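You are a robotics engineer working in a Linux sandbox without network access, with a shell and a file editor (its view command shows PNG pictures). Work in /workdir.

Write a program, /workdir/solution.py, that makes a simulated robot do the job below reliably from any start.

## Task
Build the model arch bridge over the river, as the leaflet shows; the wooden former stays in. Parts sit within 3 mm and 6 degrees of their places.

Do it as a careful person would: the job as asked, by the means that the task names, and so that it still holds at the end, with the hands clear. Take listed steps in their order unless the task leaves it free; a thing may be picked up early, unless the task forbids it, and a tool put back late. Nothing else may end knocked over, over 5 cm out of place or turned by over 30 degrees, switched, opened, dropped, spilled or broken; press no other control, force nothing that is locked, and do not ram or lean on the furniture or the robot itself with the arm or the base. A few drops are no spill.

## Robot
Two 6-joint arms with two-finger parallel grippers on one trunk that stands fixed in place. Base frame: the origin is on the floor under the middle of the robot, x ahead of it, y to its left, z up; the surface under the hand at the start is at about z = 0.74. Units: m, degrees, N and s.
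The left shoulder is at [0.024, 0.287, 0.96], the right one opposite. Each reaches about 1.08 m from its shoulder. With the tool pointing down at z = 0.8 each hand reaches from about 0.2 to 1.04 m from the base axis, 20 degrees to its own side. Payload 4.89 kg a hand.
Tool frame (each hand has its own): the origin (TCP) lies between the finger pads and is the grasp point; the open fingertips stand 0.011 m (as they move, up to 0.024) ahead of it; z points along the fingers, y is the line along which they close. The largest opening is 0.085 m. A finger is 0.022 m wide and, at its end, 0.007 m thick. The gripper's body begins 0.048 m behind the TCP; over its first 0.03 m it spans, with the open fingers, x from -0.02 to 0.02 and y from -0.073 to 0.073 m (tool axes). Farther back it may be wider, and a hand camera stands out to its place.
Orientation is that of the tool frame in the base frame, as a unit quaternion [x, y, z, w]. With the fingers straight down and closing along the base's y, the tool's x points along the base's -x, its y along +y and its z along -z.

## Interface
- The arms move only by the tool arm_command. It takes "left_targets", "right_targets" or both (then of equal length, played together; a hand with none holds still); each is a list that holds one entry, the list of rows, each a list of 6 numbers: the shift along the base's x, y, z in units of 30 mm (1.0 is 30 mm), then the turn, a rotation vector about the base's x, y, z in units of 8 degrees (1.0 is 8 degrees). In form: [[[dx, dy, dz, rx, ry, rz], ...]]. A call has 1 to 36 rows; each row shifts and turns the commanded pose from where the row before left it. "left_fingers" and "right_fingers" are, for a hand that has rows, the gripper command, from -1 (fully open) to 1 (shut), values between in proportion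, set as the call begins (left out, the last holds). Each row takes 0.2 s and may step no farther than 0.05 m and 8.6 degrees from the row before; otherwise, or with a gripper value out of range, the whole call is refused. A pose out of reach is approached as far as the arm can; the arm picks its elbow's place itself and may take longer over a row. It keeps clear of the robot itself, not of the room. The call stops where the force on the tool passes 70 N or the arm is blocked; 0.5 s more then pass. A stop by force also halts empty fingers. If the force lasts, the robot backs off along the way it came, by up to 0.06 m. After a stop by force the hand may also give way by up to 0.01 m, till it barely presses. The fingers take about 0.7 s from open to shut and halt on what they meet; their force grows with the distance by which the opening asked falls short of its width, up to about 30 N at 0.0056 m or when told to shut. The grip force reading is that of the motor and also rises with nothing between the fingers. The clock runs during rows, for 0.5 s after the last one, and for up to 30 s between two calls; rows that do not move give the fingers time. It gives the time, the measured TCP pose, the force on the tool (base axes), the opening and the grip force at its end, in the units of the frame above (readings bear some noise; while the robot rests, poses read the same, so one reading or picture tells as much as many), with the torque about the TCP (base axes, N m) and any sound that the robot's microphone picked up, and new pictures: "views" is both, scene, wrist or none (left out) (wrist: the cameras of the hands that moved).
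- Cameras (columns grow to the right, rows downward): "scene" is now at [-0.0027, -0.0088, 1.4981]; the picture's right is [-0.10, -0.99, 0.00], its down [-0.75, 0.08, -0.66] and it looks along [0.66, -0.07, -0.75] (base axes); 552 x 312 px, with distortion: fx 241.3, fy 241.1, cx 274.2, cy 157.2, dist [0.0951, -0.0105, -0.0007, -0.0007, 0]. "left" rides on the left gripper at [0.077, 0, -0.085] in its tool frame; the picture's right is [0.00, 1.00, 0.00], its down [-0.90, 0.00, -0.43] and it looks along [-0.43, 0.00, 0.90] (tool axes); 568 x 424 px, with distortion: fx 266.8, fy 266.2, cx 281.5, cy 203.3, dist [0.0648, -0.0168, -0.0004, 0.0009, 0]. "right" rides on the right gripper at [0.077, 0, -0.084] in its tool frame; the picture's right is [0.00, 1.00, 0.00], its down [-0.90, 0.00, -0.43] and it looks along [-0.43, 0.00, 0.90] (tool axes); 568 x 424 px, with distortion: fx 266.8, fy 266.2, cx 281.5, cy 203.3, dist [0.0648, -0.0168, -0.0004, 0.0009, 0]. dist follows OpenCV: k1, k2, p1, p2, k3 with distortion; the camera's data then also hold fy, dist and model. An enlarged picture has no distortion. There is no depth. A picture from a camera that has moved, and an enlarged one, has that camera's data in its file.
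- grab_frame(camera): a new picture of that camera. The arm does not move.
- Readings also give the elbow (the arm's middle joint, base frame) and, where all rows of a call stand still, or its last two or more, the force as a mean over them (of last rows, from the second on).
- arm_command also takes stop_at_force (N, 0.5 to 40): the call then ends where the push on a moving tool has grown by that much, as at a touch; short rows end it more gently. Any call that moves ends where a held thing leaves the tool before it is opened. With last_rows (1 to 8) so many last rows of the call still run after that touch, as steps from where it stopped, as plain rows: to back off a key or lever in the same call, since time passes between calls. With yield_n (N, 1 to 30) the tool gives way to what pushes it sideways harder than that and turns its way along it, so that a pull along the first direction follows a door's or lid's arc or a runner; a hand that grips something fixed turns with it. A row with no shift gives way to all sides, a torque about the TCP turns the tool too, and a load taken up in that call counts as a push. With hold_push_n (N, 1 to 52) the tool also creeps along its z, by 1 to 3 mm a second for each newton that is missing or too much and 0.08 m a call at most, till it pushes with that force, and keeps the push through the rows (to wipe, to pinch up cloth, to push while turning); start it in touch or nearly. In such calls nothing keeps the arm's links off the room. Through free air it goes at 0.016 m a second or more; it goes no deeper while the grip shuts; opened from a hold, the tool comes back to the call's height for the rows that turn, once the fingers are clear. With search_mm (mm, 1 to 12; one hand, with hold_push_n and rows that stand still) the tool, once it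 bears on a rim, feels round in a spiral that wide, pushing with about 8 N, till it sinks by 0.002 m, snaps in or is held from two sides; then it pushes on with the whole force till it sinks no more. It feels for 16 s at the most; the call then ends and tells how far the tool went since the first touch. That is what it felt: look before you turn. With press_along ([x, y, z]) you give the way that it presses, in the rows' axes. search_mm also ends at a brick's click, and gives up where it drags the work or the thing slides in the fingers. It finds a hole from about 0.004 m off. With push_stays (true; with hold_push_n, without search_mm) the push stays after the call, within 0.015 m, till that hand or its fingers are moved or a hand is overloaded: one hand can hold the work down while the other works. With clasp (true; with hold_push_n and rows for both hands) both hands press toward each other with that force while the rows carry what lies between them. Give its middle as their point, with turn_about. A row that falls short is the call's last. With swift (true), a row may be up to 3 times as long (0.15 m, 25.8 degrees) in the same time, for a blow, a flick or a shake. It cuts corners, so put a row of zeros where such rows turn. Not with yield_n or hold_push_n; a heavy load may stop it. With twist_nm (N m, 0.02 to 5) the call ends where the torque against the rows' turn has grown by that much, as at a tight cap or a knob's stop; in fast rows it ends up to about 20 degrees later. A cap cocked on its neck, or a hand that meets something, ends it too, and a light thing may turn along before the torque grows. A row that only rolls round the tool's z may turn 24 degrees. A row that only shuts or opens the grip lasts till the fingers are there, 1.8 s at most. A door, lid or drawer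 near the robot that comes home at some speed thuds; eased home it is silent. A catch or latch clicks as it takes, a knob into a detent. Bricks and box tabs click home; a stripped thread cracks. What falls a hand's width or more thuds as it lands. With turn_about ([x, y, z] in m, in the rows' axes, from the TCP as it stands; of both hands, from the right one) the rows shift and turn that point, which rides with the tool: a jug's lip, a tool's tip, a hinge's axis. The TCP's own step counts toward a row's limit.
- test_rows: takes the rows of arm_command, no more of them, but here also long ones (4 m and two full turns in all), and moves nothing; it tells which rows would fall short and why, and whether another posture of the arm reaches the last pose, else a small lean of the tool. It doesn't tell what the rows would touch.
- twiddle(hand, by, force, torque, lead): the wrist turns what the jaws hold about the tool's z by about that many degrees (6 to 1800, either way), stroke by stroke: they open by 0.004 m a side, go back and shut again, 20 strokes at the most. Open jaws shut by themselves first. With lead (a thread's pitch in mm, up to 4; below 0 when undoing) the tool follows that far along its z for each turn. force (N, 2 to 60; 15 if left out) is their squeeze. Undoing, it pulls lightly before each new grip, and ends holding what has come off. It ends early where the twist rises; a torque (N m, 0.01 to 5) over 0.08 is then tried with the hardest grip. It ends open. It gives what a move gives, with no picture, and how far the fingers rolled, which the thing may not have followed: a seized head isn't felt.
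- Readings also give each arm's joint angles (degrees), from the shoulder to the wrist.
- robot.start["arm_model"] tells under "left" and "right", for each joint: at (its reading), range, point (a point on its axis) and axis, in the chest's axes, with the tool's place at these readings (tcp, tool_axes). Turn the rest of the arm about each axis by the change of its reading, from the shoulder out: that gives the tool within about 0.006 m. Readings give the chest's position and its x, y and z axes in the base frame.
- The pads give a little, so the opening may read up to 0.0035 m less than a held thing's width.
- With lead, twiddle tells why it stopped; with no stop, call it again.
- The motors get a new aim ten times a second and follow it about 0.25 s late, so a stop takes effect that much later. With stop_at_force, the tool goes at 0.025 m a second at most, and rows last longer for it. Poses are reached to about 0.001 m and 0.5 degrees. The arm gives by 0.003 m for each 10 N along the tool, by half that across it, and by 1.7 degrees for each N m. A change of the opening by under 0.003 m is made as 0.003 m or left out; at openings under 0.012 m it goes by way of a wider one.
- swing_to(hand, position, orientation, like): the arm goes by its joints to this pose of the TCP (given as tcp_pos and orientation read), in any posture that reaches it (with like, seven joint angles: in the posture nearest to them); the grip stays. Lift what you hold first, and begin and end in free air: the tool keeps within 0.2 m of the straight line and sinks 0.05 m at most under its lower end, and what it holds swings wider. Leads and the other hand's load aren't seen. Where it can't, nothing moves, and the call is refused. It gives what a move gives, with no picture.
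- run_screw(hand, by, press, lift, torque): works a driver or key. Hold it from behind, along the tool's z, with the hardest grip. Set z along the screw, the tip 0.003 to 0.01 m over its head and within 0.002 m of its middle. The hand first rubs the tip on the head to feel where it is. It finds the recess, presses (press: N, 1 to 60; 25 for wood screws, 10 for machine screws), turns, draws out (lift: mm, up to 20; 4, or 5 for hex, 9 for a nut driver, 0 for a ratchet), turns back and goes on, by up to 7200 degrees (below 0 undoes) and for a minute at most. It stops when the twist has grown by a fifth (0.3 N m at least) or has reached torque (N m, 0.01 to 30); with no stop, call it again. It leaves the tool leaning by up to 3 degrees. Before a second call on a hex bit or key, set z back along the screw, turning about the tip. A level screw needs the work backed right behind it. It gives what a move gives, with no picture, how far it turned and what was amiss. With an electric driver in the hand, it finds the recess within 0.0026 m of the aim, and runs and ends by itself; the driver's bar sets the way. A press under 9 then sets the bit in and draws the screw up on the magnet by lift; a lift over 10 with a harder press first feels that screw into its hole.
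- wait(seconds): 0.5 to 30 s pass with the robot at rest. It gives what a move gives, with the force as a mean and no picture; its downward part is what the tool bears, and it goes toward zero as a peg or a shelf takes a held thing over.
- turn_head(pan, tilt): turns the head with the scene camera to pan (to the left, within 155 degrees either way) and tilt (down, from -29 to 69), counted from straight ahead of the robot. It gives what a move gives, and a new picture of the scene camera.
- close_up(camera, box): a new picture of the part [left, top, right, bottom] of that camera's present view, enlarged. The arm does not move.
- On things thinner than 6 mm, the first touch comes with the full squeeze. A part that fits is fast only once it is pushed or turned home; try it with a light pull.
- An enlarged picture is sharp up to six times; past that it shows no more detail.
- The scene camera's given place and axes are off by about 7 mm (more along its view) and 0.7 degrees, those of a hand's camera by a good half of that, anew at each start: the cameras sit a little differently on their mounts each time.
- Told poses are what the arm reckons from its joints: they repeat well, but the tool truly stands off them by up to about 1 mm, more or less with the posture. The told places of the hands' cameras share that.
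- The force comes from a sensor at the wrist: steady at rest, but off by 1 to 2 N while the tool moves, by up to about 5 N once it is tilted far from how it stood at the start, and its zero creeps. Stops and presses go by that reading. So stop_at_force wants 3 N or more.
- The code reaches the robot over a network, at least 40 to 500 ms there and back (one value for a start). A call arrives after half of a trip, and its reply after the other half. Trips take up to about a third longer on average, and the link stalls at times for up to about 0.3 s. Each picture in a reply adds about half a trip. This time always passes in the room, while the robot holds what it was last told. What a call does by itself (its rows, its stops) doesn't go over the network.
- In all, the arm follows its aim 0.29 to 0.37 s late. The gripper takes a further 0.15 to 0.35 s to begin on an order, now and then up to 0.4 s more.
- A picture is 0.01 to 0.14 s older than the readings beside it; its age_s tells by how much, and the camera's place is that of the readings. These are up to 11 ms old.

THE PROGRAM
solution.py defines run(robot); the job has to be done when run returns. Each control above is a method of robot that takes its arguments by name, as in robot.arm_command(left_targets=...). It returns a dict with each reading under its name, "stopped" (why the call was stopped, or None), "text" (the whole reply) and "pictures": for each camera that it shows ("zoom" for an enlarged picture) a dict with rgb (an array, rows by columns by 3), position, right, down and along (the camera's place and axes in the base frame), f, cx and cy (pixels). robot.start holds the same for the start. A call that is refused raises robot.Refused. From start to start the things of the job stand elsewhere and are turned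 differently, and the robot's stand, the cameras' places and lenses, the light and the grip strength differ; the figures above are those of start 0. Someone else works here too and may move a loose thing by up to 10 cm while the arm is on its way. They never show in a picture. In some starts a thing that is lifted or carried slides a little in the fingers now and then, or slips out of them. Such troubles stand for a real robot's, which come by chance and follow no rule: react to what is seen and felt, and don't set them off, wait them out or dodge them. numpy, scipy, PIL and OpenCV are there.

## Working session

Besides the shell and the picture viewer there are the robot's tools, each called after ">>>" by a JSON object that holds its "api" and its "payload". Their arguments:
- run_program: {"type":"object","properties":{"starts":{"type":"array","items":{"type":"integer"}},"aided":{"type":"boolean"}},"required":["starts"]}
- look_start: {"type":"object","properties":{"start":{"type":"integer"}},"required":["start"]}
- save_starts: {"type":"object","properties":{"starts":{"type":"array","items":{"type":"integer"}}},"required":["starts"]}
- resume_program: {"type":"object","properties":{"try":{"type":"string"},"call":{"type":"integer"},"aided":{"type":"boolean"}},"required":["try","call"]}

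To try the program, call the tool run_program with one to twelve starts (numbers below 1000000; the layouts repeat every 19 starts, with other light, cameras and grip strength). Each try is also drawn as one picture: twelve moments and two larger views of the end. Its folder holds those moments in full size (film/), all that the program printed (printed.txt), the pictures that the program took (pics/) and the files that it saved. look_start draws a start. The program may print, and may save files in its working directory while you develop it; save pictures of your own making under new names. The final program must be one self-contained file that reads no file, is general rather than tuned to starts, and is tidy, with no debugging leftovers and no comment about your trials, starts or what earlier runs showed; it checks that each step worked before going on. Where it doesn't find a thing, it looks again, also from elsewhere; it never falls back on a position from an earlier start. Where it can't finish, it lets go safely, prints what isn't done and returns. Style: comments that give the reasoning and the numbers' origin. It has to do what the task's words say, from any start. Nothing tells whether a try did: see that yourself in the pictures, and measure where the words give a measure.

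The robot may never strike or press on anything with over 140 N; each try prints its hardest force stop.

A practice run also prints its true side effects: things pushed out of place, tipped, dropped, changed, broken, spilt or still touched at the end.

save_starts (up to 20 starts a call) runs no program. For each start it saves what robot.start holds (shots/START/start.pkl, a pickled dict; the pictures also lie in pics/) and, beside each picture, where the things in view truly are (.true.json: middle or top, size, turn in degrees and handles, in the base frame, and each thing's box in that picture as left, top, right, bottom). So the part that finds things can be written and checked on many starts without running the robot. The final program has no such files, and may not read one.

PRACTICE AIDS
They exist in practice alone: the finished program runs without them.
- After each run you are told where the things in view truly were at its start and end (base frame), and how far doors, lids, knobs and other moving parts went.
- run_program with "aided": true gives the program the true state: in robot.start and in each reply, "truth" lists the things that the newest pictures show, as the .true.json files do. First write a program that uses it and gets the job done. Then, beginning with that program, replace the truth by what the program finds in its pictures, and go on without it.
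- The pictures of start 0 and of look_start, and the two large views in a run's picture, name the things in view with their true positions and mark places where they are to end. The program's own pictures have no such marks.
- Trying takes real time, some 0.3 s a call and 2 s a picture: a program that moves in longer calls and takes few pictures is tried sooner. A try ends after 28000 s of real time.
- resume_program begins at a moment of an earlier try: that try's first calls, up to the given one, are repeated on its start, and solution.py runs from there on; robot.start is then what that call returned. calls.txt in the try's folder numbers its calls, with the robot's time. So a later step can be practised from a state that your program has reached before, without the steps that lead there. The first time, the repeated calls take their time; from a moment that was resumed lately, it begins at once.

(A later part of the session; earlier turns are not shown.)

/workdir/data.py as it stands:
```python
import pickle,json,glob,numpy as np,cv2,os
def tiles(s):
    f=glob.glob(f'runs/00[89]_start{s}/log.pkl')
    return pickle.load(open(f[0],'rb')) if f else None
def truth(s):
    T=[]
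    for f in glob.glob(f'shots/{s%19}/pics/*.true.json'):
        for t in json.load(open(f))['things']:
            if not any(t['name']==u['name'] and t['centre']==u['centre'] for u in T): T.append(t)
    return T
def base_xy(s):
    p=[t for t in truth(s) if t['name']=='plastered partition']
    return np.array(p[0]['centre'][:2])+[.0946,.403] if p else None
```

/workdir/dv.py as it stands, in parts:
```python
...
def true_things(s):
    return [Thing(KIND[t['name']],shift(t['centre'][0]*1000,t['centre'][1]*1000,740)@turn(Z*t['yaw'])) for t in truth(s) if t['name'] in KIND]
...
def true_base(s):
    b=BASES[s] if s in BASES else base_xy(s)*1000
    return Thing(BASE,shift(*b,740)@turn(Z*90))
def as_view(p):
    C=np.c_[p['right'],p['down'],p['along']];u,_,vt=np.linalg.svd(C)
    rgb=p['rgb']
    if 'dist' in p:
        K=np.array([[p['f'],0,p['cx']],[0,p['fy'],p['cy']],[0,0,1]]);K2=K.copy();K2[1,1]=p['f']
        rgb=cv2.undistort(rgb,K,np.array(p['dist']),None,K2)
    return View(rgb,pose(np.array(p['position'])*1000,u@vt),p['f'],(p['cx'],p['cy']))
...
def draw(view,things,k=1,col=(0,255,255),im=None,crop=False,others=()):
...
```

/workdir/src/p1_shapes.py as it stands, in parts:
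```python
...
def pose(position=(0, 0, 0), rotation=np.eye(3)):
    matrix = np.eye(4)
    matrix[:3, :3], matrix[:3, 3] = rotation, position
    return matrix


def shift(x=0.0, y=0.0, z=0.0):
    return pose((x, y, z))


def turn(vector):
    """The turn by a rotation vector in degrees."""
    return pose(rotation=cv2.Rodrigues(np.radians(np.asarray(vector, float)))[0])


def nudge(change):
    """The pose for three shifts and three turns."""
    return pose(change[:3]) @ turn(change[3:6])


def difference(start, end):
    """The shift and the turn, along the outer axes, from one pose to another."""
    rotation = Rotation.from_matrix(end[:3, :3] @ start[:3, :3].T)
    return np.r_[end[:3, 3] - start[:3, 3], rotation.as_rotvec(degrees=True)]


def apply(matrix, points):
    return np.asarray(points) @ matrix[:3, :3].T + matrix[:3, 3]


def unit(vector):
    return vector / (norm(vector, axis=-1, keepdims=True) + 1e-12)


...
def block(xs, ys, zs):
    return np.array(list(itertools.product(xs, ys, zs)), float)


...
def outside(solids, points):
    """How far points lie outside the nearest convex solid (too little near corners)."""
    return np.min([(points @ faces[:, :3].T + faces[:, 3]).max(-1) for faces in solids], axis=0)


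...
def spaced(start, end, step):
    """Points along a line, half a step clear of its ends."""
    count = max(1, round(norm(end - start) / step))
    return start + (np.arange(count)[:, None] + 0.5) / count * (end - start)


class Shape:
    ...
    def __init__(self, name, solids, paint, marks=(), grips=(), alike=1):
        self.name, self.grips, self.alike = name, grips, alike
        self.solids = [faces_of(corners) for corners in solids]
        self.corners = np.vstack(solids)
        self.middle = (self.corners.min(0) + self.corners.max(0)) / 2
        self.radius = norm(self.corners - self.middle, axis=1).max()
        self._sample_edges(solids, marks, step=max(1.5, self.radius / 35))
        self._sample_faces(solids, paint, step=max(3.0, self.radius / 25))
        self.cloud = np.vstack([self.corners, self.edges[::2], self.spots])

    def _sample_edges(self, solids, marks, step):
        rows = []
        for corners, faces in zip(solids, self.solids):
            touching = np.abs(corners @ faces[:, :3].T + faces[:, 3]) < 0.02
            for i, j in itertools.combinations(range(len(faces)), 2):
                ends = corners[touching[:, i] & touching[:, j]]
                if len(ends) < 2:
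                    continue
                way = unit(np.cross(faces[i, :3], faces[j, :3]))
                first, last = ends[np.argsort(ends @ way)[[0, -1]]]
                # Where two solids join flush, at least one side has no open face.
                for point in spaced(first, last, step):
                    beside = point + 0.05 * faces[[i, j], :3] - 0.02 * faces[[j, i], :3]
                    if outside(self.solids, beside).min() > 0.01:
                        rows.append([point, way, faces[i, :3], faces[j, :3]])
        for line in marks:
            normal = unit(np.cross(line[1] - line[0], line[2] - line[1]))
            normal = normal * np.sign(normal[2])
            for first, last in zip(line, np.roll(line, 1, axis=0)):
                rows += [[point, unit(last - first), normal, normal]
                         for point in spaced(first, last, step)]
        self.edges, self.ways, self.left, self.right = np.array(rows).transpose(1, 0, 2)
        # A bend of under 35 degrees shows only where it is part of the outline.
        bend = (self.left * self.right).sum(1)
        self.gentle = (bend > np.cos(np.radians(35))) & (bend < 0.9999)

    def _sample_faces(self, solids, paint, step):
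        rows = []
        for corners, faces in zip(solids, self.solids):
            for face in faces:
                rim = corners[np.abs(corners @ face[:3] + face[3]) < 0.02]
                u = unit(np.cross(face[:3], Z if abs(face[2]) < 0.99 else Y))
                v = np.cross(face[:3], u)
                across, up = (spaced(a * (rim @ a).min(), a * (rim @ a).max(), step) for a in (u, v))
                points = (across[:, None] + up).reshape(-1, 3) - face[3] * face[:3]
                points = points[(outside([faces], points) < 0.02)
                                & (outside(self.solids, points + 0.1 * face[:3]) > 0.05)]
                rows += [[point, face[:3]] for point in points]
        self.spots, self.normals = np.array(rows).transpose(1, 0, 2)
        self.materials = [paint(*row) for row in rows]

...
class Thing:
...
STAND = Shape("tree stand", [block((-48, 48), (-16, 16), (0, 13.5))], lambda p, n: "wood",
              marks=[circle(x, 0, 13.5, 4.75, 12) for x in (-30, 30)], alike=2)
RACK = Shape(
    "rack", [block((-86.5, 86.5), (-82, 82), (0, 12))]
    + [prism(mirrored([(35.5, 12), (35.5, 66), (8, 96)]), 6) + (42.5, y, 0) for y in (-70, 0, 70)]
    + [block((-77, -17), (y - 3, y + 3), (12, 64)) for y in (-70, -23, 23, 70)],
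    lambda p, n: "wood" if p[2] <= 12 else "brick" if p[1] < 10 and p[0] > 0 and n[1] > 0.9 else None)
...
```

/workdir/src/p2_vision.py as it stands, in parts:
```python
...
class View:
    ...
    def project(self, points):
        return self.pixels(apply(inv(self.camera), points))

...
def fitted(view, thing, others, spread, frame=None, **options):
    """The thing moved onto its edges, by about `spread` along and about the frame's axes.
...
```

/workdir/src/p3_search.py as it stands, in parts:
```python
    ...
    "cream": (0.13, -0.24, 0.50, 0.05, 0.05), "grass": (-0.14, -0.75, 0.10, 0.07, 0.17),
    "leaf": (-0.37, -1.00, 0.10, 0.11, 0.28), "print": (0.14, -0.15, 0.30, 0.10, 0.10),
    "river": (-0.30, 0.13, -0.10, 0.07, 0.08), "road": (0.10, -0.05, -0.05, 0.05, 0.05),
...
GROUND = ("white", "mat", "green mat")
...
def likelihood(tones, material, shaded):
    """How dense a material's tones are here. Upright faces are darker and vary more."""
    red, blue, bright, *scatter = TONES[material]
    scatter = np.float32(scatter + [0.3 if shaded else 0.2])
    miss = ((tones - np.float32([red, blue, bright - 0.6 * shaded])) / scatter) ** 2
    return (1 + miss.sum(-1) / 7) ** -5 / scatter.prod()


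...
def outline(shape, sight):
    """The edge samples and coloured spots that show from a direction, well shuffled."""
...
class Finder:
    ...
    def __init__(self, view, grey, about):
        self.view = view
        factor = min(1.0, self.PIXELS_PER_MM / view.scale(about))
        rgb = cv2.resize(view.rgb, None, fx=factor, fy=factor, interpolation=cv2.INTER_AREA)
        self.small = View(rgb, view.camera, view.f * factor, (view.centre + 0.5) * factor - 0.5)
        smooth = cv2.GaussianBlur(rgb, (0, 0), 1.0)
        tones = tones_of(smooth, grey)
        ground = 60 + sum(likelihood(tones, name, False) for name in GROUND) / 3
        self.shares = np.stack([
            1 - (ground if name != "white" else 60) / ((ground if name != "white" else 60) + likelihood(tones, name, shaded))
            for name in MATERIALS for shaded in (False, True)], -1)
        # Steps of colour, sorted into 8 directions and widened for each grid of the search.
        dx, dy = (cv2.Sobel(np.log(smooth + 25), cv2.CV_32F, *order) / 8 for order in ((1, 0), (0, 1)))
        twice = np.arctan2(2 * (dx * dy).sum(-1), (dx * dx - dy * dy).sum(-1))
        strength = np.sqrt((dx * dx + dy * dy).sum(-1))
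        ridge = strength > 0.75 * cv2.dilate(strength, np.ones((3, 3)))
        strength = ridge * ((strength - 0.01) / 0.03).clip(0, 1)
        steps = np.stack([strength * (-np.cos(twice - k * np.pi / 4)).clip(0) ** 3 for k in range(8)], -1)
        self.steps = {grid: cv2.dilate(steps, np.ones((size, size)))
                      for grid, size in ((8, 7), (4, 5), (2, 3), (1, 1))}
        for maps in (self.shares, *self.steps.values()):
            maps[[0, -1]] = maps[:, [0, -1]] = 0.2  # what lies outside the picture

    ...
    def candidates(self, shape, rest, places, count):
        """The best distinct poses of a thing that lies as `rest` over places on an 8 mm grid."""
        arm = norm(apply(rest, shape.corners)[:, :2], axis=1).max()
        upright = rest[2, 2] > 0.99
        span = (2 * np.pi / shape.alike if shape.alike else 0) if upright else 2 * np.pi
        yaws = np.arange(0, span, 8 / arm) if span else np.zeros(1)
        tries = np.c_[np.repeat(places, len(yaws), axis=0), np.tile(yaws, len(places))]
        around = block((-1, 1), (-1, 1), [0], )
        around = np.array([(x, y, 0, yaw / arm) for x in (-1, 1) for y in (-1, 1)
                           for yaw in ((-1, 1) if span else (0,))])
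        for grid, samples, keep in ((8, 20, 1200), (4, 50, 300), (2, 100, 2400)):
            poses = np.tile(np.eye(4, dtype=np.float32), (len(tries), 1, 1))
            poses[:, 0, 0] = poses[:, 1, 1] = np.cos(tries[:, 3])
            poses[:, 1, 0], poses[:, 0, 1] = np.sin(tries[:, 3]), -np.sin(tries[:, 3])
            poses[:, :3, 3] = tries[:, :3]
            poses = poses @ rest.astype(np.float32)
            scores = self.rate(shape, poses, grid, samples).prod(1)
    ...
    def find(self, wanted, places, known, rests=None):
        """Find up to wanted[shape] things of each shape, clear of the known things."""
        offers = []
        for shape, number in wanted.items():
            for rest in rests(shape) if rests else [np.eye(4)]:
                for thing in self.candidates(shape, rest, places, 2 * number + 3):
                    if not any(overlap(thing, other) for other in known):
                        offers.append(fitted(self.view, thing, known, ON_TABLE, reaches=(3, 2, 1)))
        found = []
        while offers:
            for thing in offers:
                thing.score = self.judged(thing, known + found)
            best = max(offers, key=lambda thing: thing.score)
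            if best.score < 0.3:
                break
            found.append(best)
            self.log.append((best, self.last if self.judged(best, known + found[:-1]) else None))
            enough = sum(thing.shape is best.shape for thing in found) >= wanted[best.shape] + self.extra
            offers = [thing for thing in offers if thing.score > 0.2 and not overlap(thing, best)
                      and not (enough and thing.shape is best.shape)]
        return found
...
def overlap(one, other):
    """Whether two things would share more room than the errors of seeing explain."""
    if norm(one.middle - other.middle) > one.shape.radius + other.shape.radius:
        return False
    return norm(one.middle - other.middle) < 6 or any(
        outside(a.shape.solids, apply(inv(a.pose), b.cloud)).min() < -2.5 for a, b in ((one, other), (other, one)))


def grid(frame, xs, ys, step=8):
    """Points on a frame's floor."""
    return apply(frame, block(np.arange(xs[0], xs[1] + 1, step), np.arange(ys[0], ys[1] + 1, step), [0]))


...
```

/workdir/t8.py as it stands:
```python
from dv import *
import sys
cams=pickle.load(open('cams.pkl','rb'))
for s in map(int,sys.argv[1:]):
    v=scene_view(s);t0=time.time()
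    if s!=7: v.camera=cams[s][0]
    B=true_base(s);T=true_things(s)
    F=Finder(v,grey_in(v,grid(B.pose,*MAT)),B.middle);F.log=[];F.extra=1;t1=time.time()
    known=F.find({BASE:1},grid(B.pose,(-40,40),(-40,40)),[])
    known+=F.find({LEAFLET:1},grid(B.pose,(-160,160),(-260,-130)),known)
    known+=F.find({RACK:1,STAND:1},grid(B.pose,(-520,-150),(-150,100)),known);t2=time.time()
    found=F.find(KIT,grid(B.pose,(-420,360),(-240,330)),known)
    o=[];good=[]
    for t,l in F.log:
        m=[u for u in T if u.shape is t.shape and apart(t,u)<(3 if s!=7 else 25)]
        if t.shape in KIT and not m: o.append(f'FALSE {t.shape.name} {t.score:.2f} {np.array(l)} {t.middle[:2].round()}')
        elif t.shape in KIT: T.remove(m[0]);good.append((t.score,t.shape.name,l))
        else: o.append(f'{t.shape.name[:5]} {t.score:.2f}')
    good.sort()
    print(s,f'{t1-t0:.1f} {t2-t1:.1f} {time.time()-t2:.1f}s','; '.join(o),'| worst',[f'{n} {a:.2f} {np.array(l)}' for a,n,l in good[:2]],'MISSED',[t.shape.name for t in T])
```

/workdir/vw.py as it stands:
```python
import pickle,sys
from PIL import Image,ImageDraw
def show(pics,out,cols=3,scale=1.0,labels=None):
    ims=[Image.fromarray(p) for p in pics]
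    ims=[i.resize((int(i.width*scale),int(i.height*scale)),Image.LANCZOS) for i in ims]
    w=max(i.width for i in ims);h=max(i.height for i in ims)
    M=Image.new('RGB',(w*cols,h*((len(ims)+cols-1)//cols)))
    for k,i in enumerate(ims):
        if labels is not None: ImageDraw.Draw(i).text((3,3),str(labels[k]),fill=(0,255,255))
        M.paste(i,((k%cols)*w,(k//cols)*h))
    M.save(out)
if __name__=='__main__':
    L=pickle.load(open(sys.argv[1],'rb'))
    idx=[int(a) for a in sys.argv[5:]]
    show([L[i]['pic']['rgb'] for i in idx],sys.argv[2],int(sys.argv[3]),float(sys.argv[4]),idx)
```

```bash
cd /workdir && python3 - <<'E'
s=open('src/p1_shapes.py').read()
s=s.replace('''        self.cloud = np.vstack([self.corners, self.edges[::2], self.spots])
''','''        self.cloud = np.vstack([self.corners, self.edges[::2], self.spots])
        self.core = (self.spots - 3 * self.normals)[outside(self.solids, self.spots - 3 * self.normals) < -2.5]
''')
old=s[s.index('    def _sample_edges'):s.index('    def _sample_faces')]
new='''    def _sample_edges(self, solids, marks, step):
        lines = []
        for corners, faces in zip(solids, self.solids):
            touching = np.abs(corners @ faces[:, :3].T + faces[:, 3]) < 0.02
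            for i, j in itertools.combinations(range(len(faces)), 2):
                ends = corners[touching[:, i] & touching[:, j]]
                if len(ends) > 1:
                    order = np.argsort(ends @ np.cross(faces[i, :3], faces[j, :3]))
                    lines.append((ends[order[0]], ends[order[-1]], faces[i, :3], faces[j, :3]))
        for line in marks:
            normal = unit(np.cross(line[1] - line[0], line[2] - line[1]))
            normal = normal * np.sign(normal[2])
            lines += [(first, last, normal, normal) for first, last in zip(line, np.roll(line, 1, axis=0))]
        rows = []
        for first, last, left, right in lines:
            # Long edges are sampled more thinly, or they would outvote a thing's ends.
            points = spaced(first, last, step * max(1, norm(last - first) / 30) ** 0.7)
            # Where two solids join flush, one side of their edge has no open face.
            beside = points[:, None] + 0.07 * np.array([left, right]) - 0.02 * np.array([right, left])
            rows += [(point, unit(last - first), left, right)
                     for point in points[outside(self.solids, beside).min(1) > 0.01]]
        self.edges, self.ways, self.left, self.right = np.array(rows).transpose(1, 0, 2)
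        # A bend of under 35 degrees shows only where it is part of the outline.
        bend = (self.left * self.right).sum(1)
        self.gentle = (bend > np.cos(np.radians(35))) & (bend < 0.9999)

'''
s=s.replace(old,new).replace('step=max(1.5, self.radius / 35))','step=max(1.2, self.radius / 100))')
open('src/p1_shapes.py','w').write(s)
s=open('src/p3_search.py').read()
s=s.replace('"leaf": (-0.37, -1.00, 0.10,','"leaf": (-0.40, -1.05, 0.20,')
s=s.replace('''        ground = 60 + sum(likelihood(tones, name, False) for name in GROUND) / 3
        self.shares = np.stack([
            1 - (ground if name != "white" else 60) / ((ground if name != "white" else 60) + likelihood(tones, name, shaded))
            for name in MATERIALS for shaded in (False, True)], -1)
''','''        # A material's share of a pixel, against bare ground and an even spread of other tones.
        ground = sum(likelihood(tones, name, False) for name in GROUND) / 5
        self.shares = np.stack([
            1 / (1 + (12 + ground * (name not in GROUND)) / likelihood(tones, name, shaded))
            for name in MATERIALS for shaded in (False, True)], -1)
''')
s=s.replace('''    return norm(one.middle - other.middle) < 6 or any(
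        outside(a.shape.solids, apply(inv(a.pose), b.cloud)).min() < -2.5 for a, b in ((one, other), (other, one)))''','''    return any(outside(a.shape.solids, apply(inv(a.pose) @ b.pose, b.shape.core)).min(initial=1) < 0
               for a, b in ((one, other), (other, one)))''')
s=s.replace("reaches=(3, 2, 1)))","reaches=(5, 3, 2, 1)))")
s=s.replace("best = max(offers, key=lambda thing: thing.score)\n            if best.score < 0.3:","best = max(offers, key=lambda thing: (thing.score - 0.35) * thing.shape.radius ** 0.5)\n            if best.score < 0.35:")
s=s.replace("        around = block((-1, 1), (-1, 1), [0], )\n","")
open('src/p3_search.py','w').write(s)
s=open('t8.py').read()
s=s.replace("F.extra=1;t1","t1").replace("known+=F.find({RACK:1,STAND:1},grid(B.pose,(-520,-150),(-150,100)),known);t2","known+=F.find({RACK:1,STAND:1},grid(B.pose,(-520,-150),(-150,100)),known);F.extra=1;t2")
open('t8.py','w').write(s)
E
python3 t8.py 0 1 2 3 4 6 7 8 9 > o1.txt & python3 t8.py 10 11 12 13 14 15 16 17 18 > o2.txt; wait; cat o1.txt o2.txt
```

```text
0 1.0 2.0 7.1s base 0.94; leafl 0.74; tree  0.92; rack 0.59 | worst ['parapet 0.63 [0.73 0.75 1.  ]', 'deck 0.68 [0.74 0.85 1.  ]'] MISSED []
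1 0.9 1.8 7.1s base 0.94; leafl 0.83; tree  0.75; rack 0.57 | worst ['abutment 0.69 [0.77 0.82 1.  ]', 'parapet 0.69 [0.79 0.77 1.  ]'] MISSED []
2 0.9 1.8 6.7s base 0.92; leafl 0.77; tree  0.80; rack 0.57 | worst ['parapet 0.62 [0.76 0.72 0.93]', 'deck 0.69 [0.73 0.88 1.  ]'] MISSED []
3 0.9 1.8 7.5s base 0.93; leafl 0.78; tree  0.92; rack 0.55 | worst ['parapet 0.63 [0.74 0.73 1.  ]', 'parapet 0.64 [0.75 0.74 1.  ]'] MISSED []
4 0.9 2.0 7.8s base 0.95; leafl 0.59; tree  0.82; rack 0.55 | worst ['parapet 0.67 [0.78 0.75 1.  ]', 'parapet 0.71 [0.72 0.96 1.  ]'] MISSED []
6 1.1 2.1 7.7s base 0.93; leafl 0.74; tree  0.87; rack 0.55 | worst ['parapet 0.64 [0.75 0.71 1.  ]', 'spandrel 0.76 [0.87 0.75 1.  ]'] MISSED []
7 0.8 1.9 6.9s base 0.78; leafl 0.55; tree  0.92; rack 0.48 | worst ['parapet 0.62 [0.73 0.71 1.  ]', 'deck 0.70 [0.75 0.87 1.  ]'] MISSED ['arch segment']
8 0.8 1.8 6.9s base 0.92; leafl 0.66; tree  0.80; rack 0.56 | worst ['deck 0.64 [0.72 0.89 0.9 ]', 'parapet 0.70 [0.82 0.74 1.  ]'] MISSED []
9 0.9 1.8 7.3s base 0.94; leafl 0.68; tree  0.91; rack 0.52 | worst ['parapet 0.64 [0.72 0.78 1.  ]', 'parapet 0.64 [0.74 0.76 1.  ]'] MISSED []
10 0.8 1.9 7.0s base 0.94; leafl 0.68; tree  0.92; rack 0.53 | worst ['parapet 0.64 [0.74 0.74 1.  ]', 'deck 0.70 [0.76 0.85 1.  ]'] MISSED []
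11 0.9 1.6 6.9s base 0.91; leafl 0.74; tree  0.91; rack 0.61 | worst ['deck 0.69 [0.74 0.89 1.  ]', 'keystone 0.71 [0.77 0.86 1.  ]'] MISSED []
12 1.0 1.8 7.1s base 0.93; leafl 0.65; tree  0.77; rack 0.56 | worst ['deck 0.60 [0.69 0.77 1.  ]', 'parapet 0.73 [0.85 0.75 1.  ]'] MISSED ['parapet']
13 1.0 1.9 7.3s base 0.94; leafl 0.67; tree  0.87; rack 0.59 | worst ['deck 0.68 [0.74 0.85 0.99]', 'abutment 0.70 [0.79 0.78 1.  ]'] MISSED ['parapet']
14 1.0 1.9 7.6s base 0.91; leafl 0.68; rack 0.62; tree  0.62; FALSE spandrel 0.73 [0.77 0.9  1.  ] [851. 137.] | worst ['parapet 0.63 [0.73 0.75 1.  ]', 'tree 0.73 [0.91 0.72 0.89]'] MISSED ['abutment']
15 0.8 1.9 7.4s base 0.95; leafl 0.75; tree  0.69; rack 0.54 | worst ['spandrel 0.70 [0.81 0.9  0.84]', 'parapet 0.73 [0.86 0.73 1.  ]'] MISSED []
16 0.7 1.8 7.2s base 0.94; leafl 0.71; tree  0.79; rack 0.48 | worst ['parapet 0.64 [0.73 0.75 1.  ]', 'parapet 0.65 [0.75 0.75 1.  ]'] MISSED []
17 0.7 1.8 7.0s base 0.92; leafl 0.75; tree  0.95; rack 0.56 | worst ['parapet 0.62 [0.72 0.73 1.  ]', 'spandrel 0.69 [0.79 0.8  0.95]'] MISSED []
18 0.8 1.7 6.8s base 0.93; leafl 0.72; tree  0.93; rack 0.54 | worst ['parapet 0.60 [0.71 0.73 1.  ]', 'tree 0.74 [0.93 0.64 1.  ]'] MISSED []
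```

```bash
cd /workdir && cat >> dv.py <<'E'
def hand_view(e,mount=np.zeros(6)):
    v=as_view(e['pic']);v.told=v.camera.copy();v.told[:3,3]=e['p']*1000+e['R']@[76.8,0,-84.5];v.camera=v.told@nudge(mount);v.tool=pose(e['p']*1000,e['R']);return v
def log(r): return pickle.load(open(glob.glob(f'runs/{r}*/log.pkl')[0],'rb'))
E
cat > t9.py <<'E'
from dv import *
L=log('004');V=[hand_view(e) for e in L if e['hand']=='right' and 'dist' not in e['pic']];B=true_base(0);T=true_things(0)
print(len(V),[e['tag'] for e in L])
val,sup=fit(lambda p:[(v,v.told@nudge(p),Thing(BASE,shift(*p[6:9])@B.pose@turn(Z*p[9]))) for v in V],[2,2,4,.5,.5,.5,3,3,.3,1],T,reaches=(6,4,2.5,1.5,1,.7))
print(val,sup);M=val[:6];pickle.dump(M,open('mount0.pkl','wb'))
for v in V:
    f=fitted(v,B,T,ON_TABLE);print(difference(B.pose,f.pose)[[0,1,5]],round(f.score,2),end=';')
print()
L=log('005');print([(i,e['tag'],e['hand']) for i,e in enumerate(L)])
E
python3 t9.py
```

```text
16 ['base', 'basez', 'basez', 'basez', 'base', 'basez', 'basez', 'basez', 'base', 'basez', 'base', 'basez', 'base', 'basez', 'base', 'basez', 'base', 'basez', 'base', 'basez', 'base', 'basez', 'base', 'basez', 'base', 'basez', 'base', 'basez']
[ 1.07 -0.28  3.47  0.01 -0.46  0.54 -0.09 -0.26  0.32 -0.17] 0.9659302635081182
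[ 0.2  -0.27 -0.2 ] 0.97;[ 0.21 -0.16 -0.17] 0.98;[ 0.27  0.01 -0.13] 1.0;[ 0.11 -0.38 -0.16] 1.0;[ 0.19 -0.29 -0.19] 0.98;[ 0.24 -0.19 -0.06] 1.0;[ 0.23 -0.45 -0.18] 0.98;[-0.09 -0.41 -0.19] 0.95;[-0.24 -0.2  -0.16] 0.99;[-0.05 -0.14 -0.14] 0.95;[-0.15 -0.19 -0.17] 0.99;[ 0.1  -0.12 -0.15] 0.97;[-0.15 -0.26 -0.18] 0.98;[-0.34 -0.66 -0.2 ] 0.94;[-0.04 -0.25 -0.11] 0.95;[-0.22 -0.24 -0.22] 0.99;
[(0, 'abut', 'right'), (1, 'abut', 'right'), (2, 'abut', 'right'), (3, 'seg', 'right'), (4, 'seg', 'right'), (5, 'seg', 'right'), (6, 'seg', 'right'), (7, 'key', 'right'), (8, 'key', 'right'), (9, 'key', 'right'), (10, 'span', 'right'), (11, 'span', 'right'), (12, 'span', 'right'), (13, 'span', 'right'), (14, 'tree', 'right'), (15, 'tree', 'right'), (16, 'para', 'right'), (17, 'para', 'right'), (18, 'para', 'right'), (19, 'para', 'right'), (20, 'para', 'right'), (21, 'para', 'right'), (22, 'deck', 'right'), (23, 'deck', 'right'), (24, 'deck', 'right'), (25, 'deck', 'right'), (26, 'deck', 'right'), (27, 'deck', 'right'), (28, 'deck', 'right'), (29, 'form', 'right'), (30, 'form', 'right'), (31, 'form', 'right'), (32, 'form', 'right')]
```

```bash
cd /workdir && cat > t10.py <<'E'
from dv import *
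import sys
L=log('005');M=pickle.load(open('mount0.pkl','rb'));T=true_things(0);B=true_base(0)
K=dict(abut=ABUTMENT,seg=SEGMENT,key=KEYSTONE,span=SPANDREL,tree=TREE,para=PARAPET,deck=DECK,form=FORMER);ims=[];lab=[]
for i,e in enumerate(L):
    if 'dist' in e['pic']: continue
    v=hand_view(e,M);c=[t for t in T if t.shape is K[e['tag']]]
    t=min(c,key=lambda t:norm(v.project(t.middle)-[284,210]))
    f=fitted(v,t,T,ON_TABLE);g=fitted(v,f,[u for u in T if u is not t],(5,5,5,5,5,5))
    print(i,e['tag'],difference(t.pose,f.pose)[[0,1,5]],round(f.score,2),'free',difference(f.pose,g.pose),round(g.score,2))
    if i in map(int,sys.argv[1:]): ims.append(draw(v,[f],2,crop=True));lab.append(i)
show(ims,'v/a.png',3,.62,lab)
E
python3 t10.py 14 15 17 19 21 31
```

```text
0 abut [-0.3  -0.15 -0.11] 0.85 free [ 0.05 -0.36  0.5  -0.45  0.12  0.09] 0.97
1 abut [-0.52 -0.16  0.11] 0.87 free [-1.02 -2.44  1.63 -0.5   0.22 -0.19] 0.97
2 abut [-0.31 -0.41 -0.17] 0.96 free [ 0.08  0.03  0.34 -0.11 -0.4   0.04] 0.96
3 seg [ 0.37 -0.53 -0.49] 1.0 free [-0.42 -0.08 -0.89 -0.26  1.16 -0.03] 1.0
4 seg [ 0.33 -0.33 -0.4 ] 1.0 free [ 1.6  -0.13 -1.3  -0.22 -0.69 -0.15] 1.0
5 seg [-0.38 -0.21 -0.65] 0.91 free [ 0.32 -4.69  3.7  -0.47  0.32  0.45] 1.0
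6 seg [-0.35 -1.46 -0.64] 0.98 free [0.16 5.84 4.55 0.56 0.1  0.12] 1.0
7 key [0.37 0.01 0.36] 1.0 free [ 0.03 -0.02  1.34 -0.09 -0.15  0.  ] 1.0
8 key [0.43 0.5  0.36] 1.0 free [-0.49 -0.95  0.95  0.16  0.06  0.03] 1.0
9 key [ 0.26 -0.21  0.34] 0.99 free [-0.36  0.19  0.51 -0.08 -0.31  0.04] 0.99
10 span [-0.16 -0.52 -0.44] 0.94 free [ 0.16  0.07  1.01  0.14 -0.08 -0.02] 0.94
11 span [ 0.   -0.45 -0.45] 0.95 free [-0.13 -0.05  0.27  0.15 -0.25  0.01] 0.95
12 span [ 0.5  -0.58 -0.31] 0.93 free [-0.63  1.56  1.52 -0.02 -0.11 -0.11] 0.94
13 span [ 0.65 -1.07 -0.5 ] 0.96 free [-0.23  0.05  0.01  0.12  0.41 -0.09] 0.96
14 tree [-0.65 -0.34 -1.72] 0.84 free [-1.05  3.13  3.53 -1.33 -0.54 -0.61] 0.99
15 tree [-0.57 -0.98  0.41] 0.76 free [-1.19 -3.    4.1   1.1  -0.36  4.22] 0.95
16 para [-0.42  0.13  0.12] 0.82 free [ 0.34 -0.    0.66  0.11  0.57 -0.07] 0.99
17 para [-0.05  0.71 -0.41] 0.95 free [ 0.05 -0.51 -0.07  0.04  0.28  0.46] 1.0
18 para [-0.5   0.67  0.45] 0.98 free [-0.34 -1.52  0.12 -3.58  0.5  -0.18] 1.0
19 para [0.1  0.44 0.1 ] 0.96 free [-1.14 -0.53 -0.34 -1.37 -0.23  0.33] 0.97
20 para [-0.34 -0.1   0.12] 0.97 free [-1.12 -0.37 -0.12 -1.38 -0.36  0.42] 0.99
21 para [-0.85 -0.17 -0.02] 0.93 free [ 0.16  0.56 -0.37  0.56 -0.03  0.07] 0.91
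22 deck [-0.01 -0.14  0.24] 1.0 free [-0.1  -0.01  0.3   0.01  0.15  0.  ] 1.0
23 deck [ 0.05 -0.24  0.3 ] 1.0 free [ 0.17 -0.25 -0.49  0.1  -0.41  0.04] 1.0
24 deck [0.11 0.11 0.19] 1.0 free [ 0.12  0.18 -0.18 -0.23 -0.19 -0.03] 1.0
25 deck [-0.01  0.15  0.23] 1.0 free [-0.   -0.01 -0.1   0.08  0.02  0.  ] 1.0
26 deck [-0.11 -0.36  0.26] 1.0 free [-0.    0.01  0.51  0.86 -0.29  0.03] 1.0
27 deck [-0.11  0.38  0.23] 1.0 free [ 0.01 -0.03 -0.06  0.07  0.09  0.02] 1.0
28 deck [-0.1  -0.04  0.2 ] 0.99 free [-0.08 -0.05  0.09  0.09  0.02  0.07] 0.99
29 form [ 0.21  0.9  -0.4 ] 0.99 free [-0.26 -0.61  0.63  0.37 -0.07  0.06] 1.0
30 form [ 0.05  0.75 -0.37] 1.0 free [-0.06 -0.12  0.8   0.31 -0.08  0.01] 1.0
31 form [ 0.29  0.51 -0.4 ] 0.99 free [-0.71 -0.14  0.85  0.29  0.    0.09] 0.99
32 form [ 0.26  0.16 -0.38] 1.0 free [-1.15  0.51  1.07  0.12  0.07  0.04] 0.99
```

View /workdir/v/a.png

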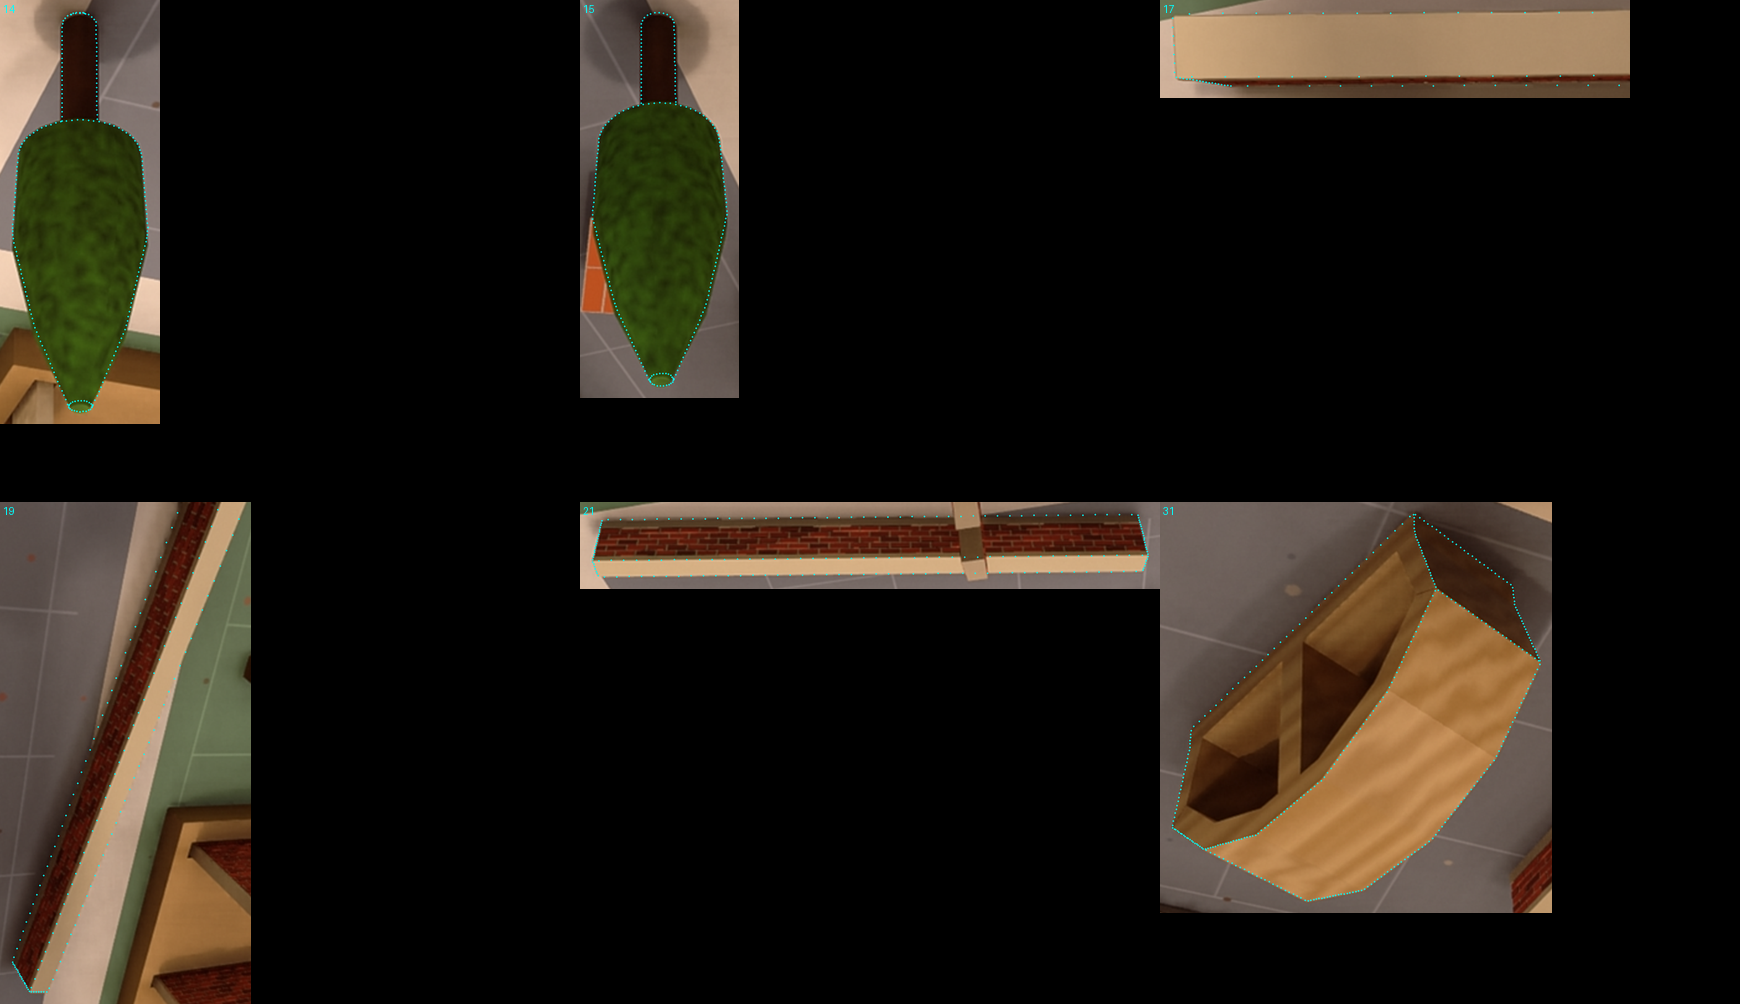

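```bash
cd /workdir && cat > t11.py <<'E'
from dv import *
L=log('005');M=pickle.load(open('mount0.pkl','rb'));T=true_things(0);B=true_base(0)
K=dict(abut=ABUTMENT,seg=SEGMENT,key=KEYSTONE,span=SPANDREL,tree=TREE,para=PARAPET,deck=DECK,form=FORMER)
for tag,sh in K.items():
    V=[hand_view(e,M) for e in L if e['tag']==tag];c=[t for t in T if t.shape is sh]
    t=min(c,key=lambda t:norm(V[0].project(t.middle)-[284,210]));size=np.ptp(sh.corners,axis=0);C=[v.camera for v in V]
    def arr(p):
        S=np.diag(np.r_[1+p[3:6]/size,1])
        if sh is TREE:S[1,1]=S[0,0]
        return [(v,shift(*p[6+3*k:9+3*k])@C[k],Thing(sh,shift(p[0],p[1],.3)@t.pose@turn(Z*p[2])@S)) for k,v in enumerate(V)]
    val,sup=fit(arr,[2,2,1,2,2,2]+[.3]*(3*len(V)),[u for u in T if u is not t],reaches=(3,2,1.5,1,.7,.6))
    print(tag,size,'d',val[3:6],val[:3],round(sup,2))
E
python3 t11.py; python3 - <<'E'
import pickle,sys
sys.path.insert(0,'/workdir')
from vw import show
L=pickle.load(open('/workdir/runs/005_start0/log.pkl','rb'));M=pickle.load(open('/workdir/runs/007_start0/log.pkl','rb'))
print([(i,e['tag'],e['hand'][0],round(e['opening']*1000,1) if e['opening'] else None) for i,e in enumerate(M)])
show([L[16]['pic']['rgb'],L[20]['pic']['rgb'],M[72]['pic']['rgb']],'/workdir/v/a.png',3,1)
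E
```

```text
abut [60. 44. 51.] d [ 0.69 -0.17 -0.23] [-0.24 -0.34 -0.14] 0.96
seg [31.2 43.2 17.8] d [-0.16  0.17  0.12] [ 0.28 -0.54 -0.49] 0.99
key [31.2 46.1 17.8] d [0.15 0.11 0.02] [ 0.23 -0.01  0.35] 1.0
span [84.  43.4 45.5] d [ 0.25  0.26 -0.39] [ 0.22 -0.63 -0.44] 0.95
tree [ 30.  30. 102.] d [ 1.3   0.   -0.43] [-0.52 -0.65  0.1 ] 0.82
para [200.    8.5  22. ] d [ 0.04  0.02 -0.57] [-0.51  0.13  0.1 ] 0.92
deck [224.   55.   11.7] d [ 0.23 -0.06 -0.24] [-0.01 -0.07  0.22] 1.0
form [98.8 32.  59.6] d [ 0.15  0.18 -0.13] [ 0.04  0.46 -0.36] 1.0
[(0, 'abutpre', 'l', 60.3), (1, 'abutshut', 'l', 43.2), (2, 'abutside', 'r', 85.3), (3, 'abuttilt', 'r', 85.3), (4, 'abutend', 'r', 85.3), (5, 'abutover', 'l', 43.2), (6, 'abutrel', 'l', 55.7), (7, 'abutafter', 'l', 55.7), (8, 'abutpre', 'r', 60.3), (9, 'abutshut', 'r', 43.2), (10, 'abutover', 'r', 43.2), (11, 'abutrel', 'r', 55.7), (12, 'abutafter', 'r', 55.7), (13, 'formpre', 'l', 47.6), (14, 'formshut', 'l', 31.9), (15, 'formside', 'r', 55.7), (16, 'formtilt', 'r', 55.7), (17, 'formend', 'r', 55.7), (18, 'formover', 'l', 31.9), (19, 'formrel', 'l', 44.1), (20, 'formafter', 'l', 44.1), (21, 'segpre', 'l', 59.2), (22, 'segshut', 'l', 43.2), (23, 'segover', 'l', 43.2), (24, 'segrel', 'l', 55.1), (25, 'segafter', 'l', 55.1), (26, 'segpre', 'r', 58.9), (27, 'segshut', 'r', 43.2), (28, 'segover', 'r', 43.2), (29, 'segrel', 'r', 55.1), (30, 'segafter', 'r', 55.1), (31, 'segpre', 'l', 59.2), (32, 'segshut', 'l', None), (33, 'segover', 'l', None), (34, 'segrel', 'l', 54.8), (35, 'segafter', 'l', 54.8), (36, 'segpre', 'r', 59.2), (37, 'segshut', 'r', 43.2), (38, 'segover', 'r', 43.2), (39, 'segrel', 'r', 55.1), (40, 'segafter', 'r', 55.1), (41, 'keypre', 'l', 62.1), (42, 'keyshut', 'l', 46.1), (43, 'keyover', 'l', 46.1), (44,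 'keyrel', 'l', 58.0), (45, 'keyafter', 'l', 58.0), (46, 'spanpre', 'l', 58.0), (47, 'spanshut', 'l', 43.5), (48, 'spanside', 'r', 55.1), (49, 'spantilt', 'r', 55.1), (50, 'spanend', 'r', 55.1), (51, 'spanover', 'l', 43.2), (52, 'spanrel', 'l', 54.8), (53, 'spanafter', 'l', 54.8), (54, 'spanpre', 'r', 59.2), (55, 'spanshut', 'r', 43.2), (56, 'spanover', 'r', 43.2), (57, 'spanrel', 'r', 54.8), (58, 'spanafter', 'r', 54.8), (59, 'deckpre', 'r', 70.8), (60, 'deckshut', 'r', 54.8), (61, 'deckside', 'l', 54.8), (62, 'decktilt', 'l', 54.8), (63, 'deckend', 'l', 54.8), (64, 'deckover', 'r', 54.8), (65, 'deckrel', 'r', 67.6), (66, 'deckafter', 'r', 67.6), (67, 'parapre', 'r', 25.2), (68, 'parashut', 'r', 8.4), (69, 'paraside', 'l', 54.8), (70, 'paratilt', 'l', 54.8), (71, 'paraend', 'l', 54.8), (72, 'paraover', 'r', 8.4), (73, 'pararel', 'r', 21.2), (74, 'paraafter', 'r', 21.2), (75, 'parapre', 'l', 24.9), (76, 'parashut', 'l', 8.4), (77, 'paraover', 'l', 8.4), (78, 'pararel', 'l', 21.2), (79, 'paraafter', 'l', 21.2), (80, 'treepre', 'r', 46.1), (81, 'treeshut', 'r', 29.6), (82, 'treeside', 'l', 21.2), (83, 'treetilt', 'l', 21.2), (84, 'treeend', 'l', 21.2), (85, 'treeover', 'r', 29.6), (86, 'treerel', 'r', 41.5), (87, 'treeafter', 'r', 41.5)]
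```

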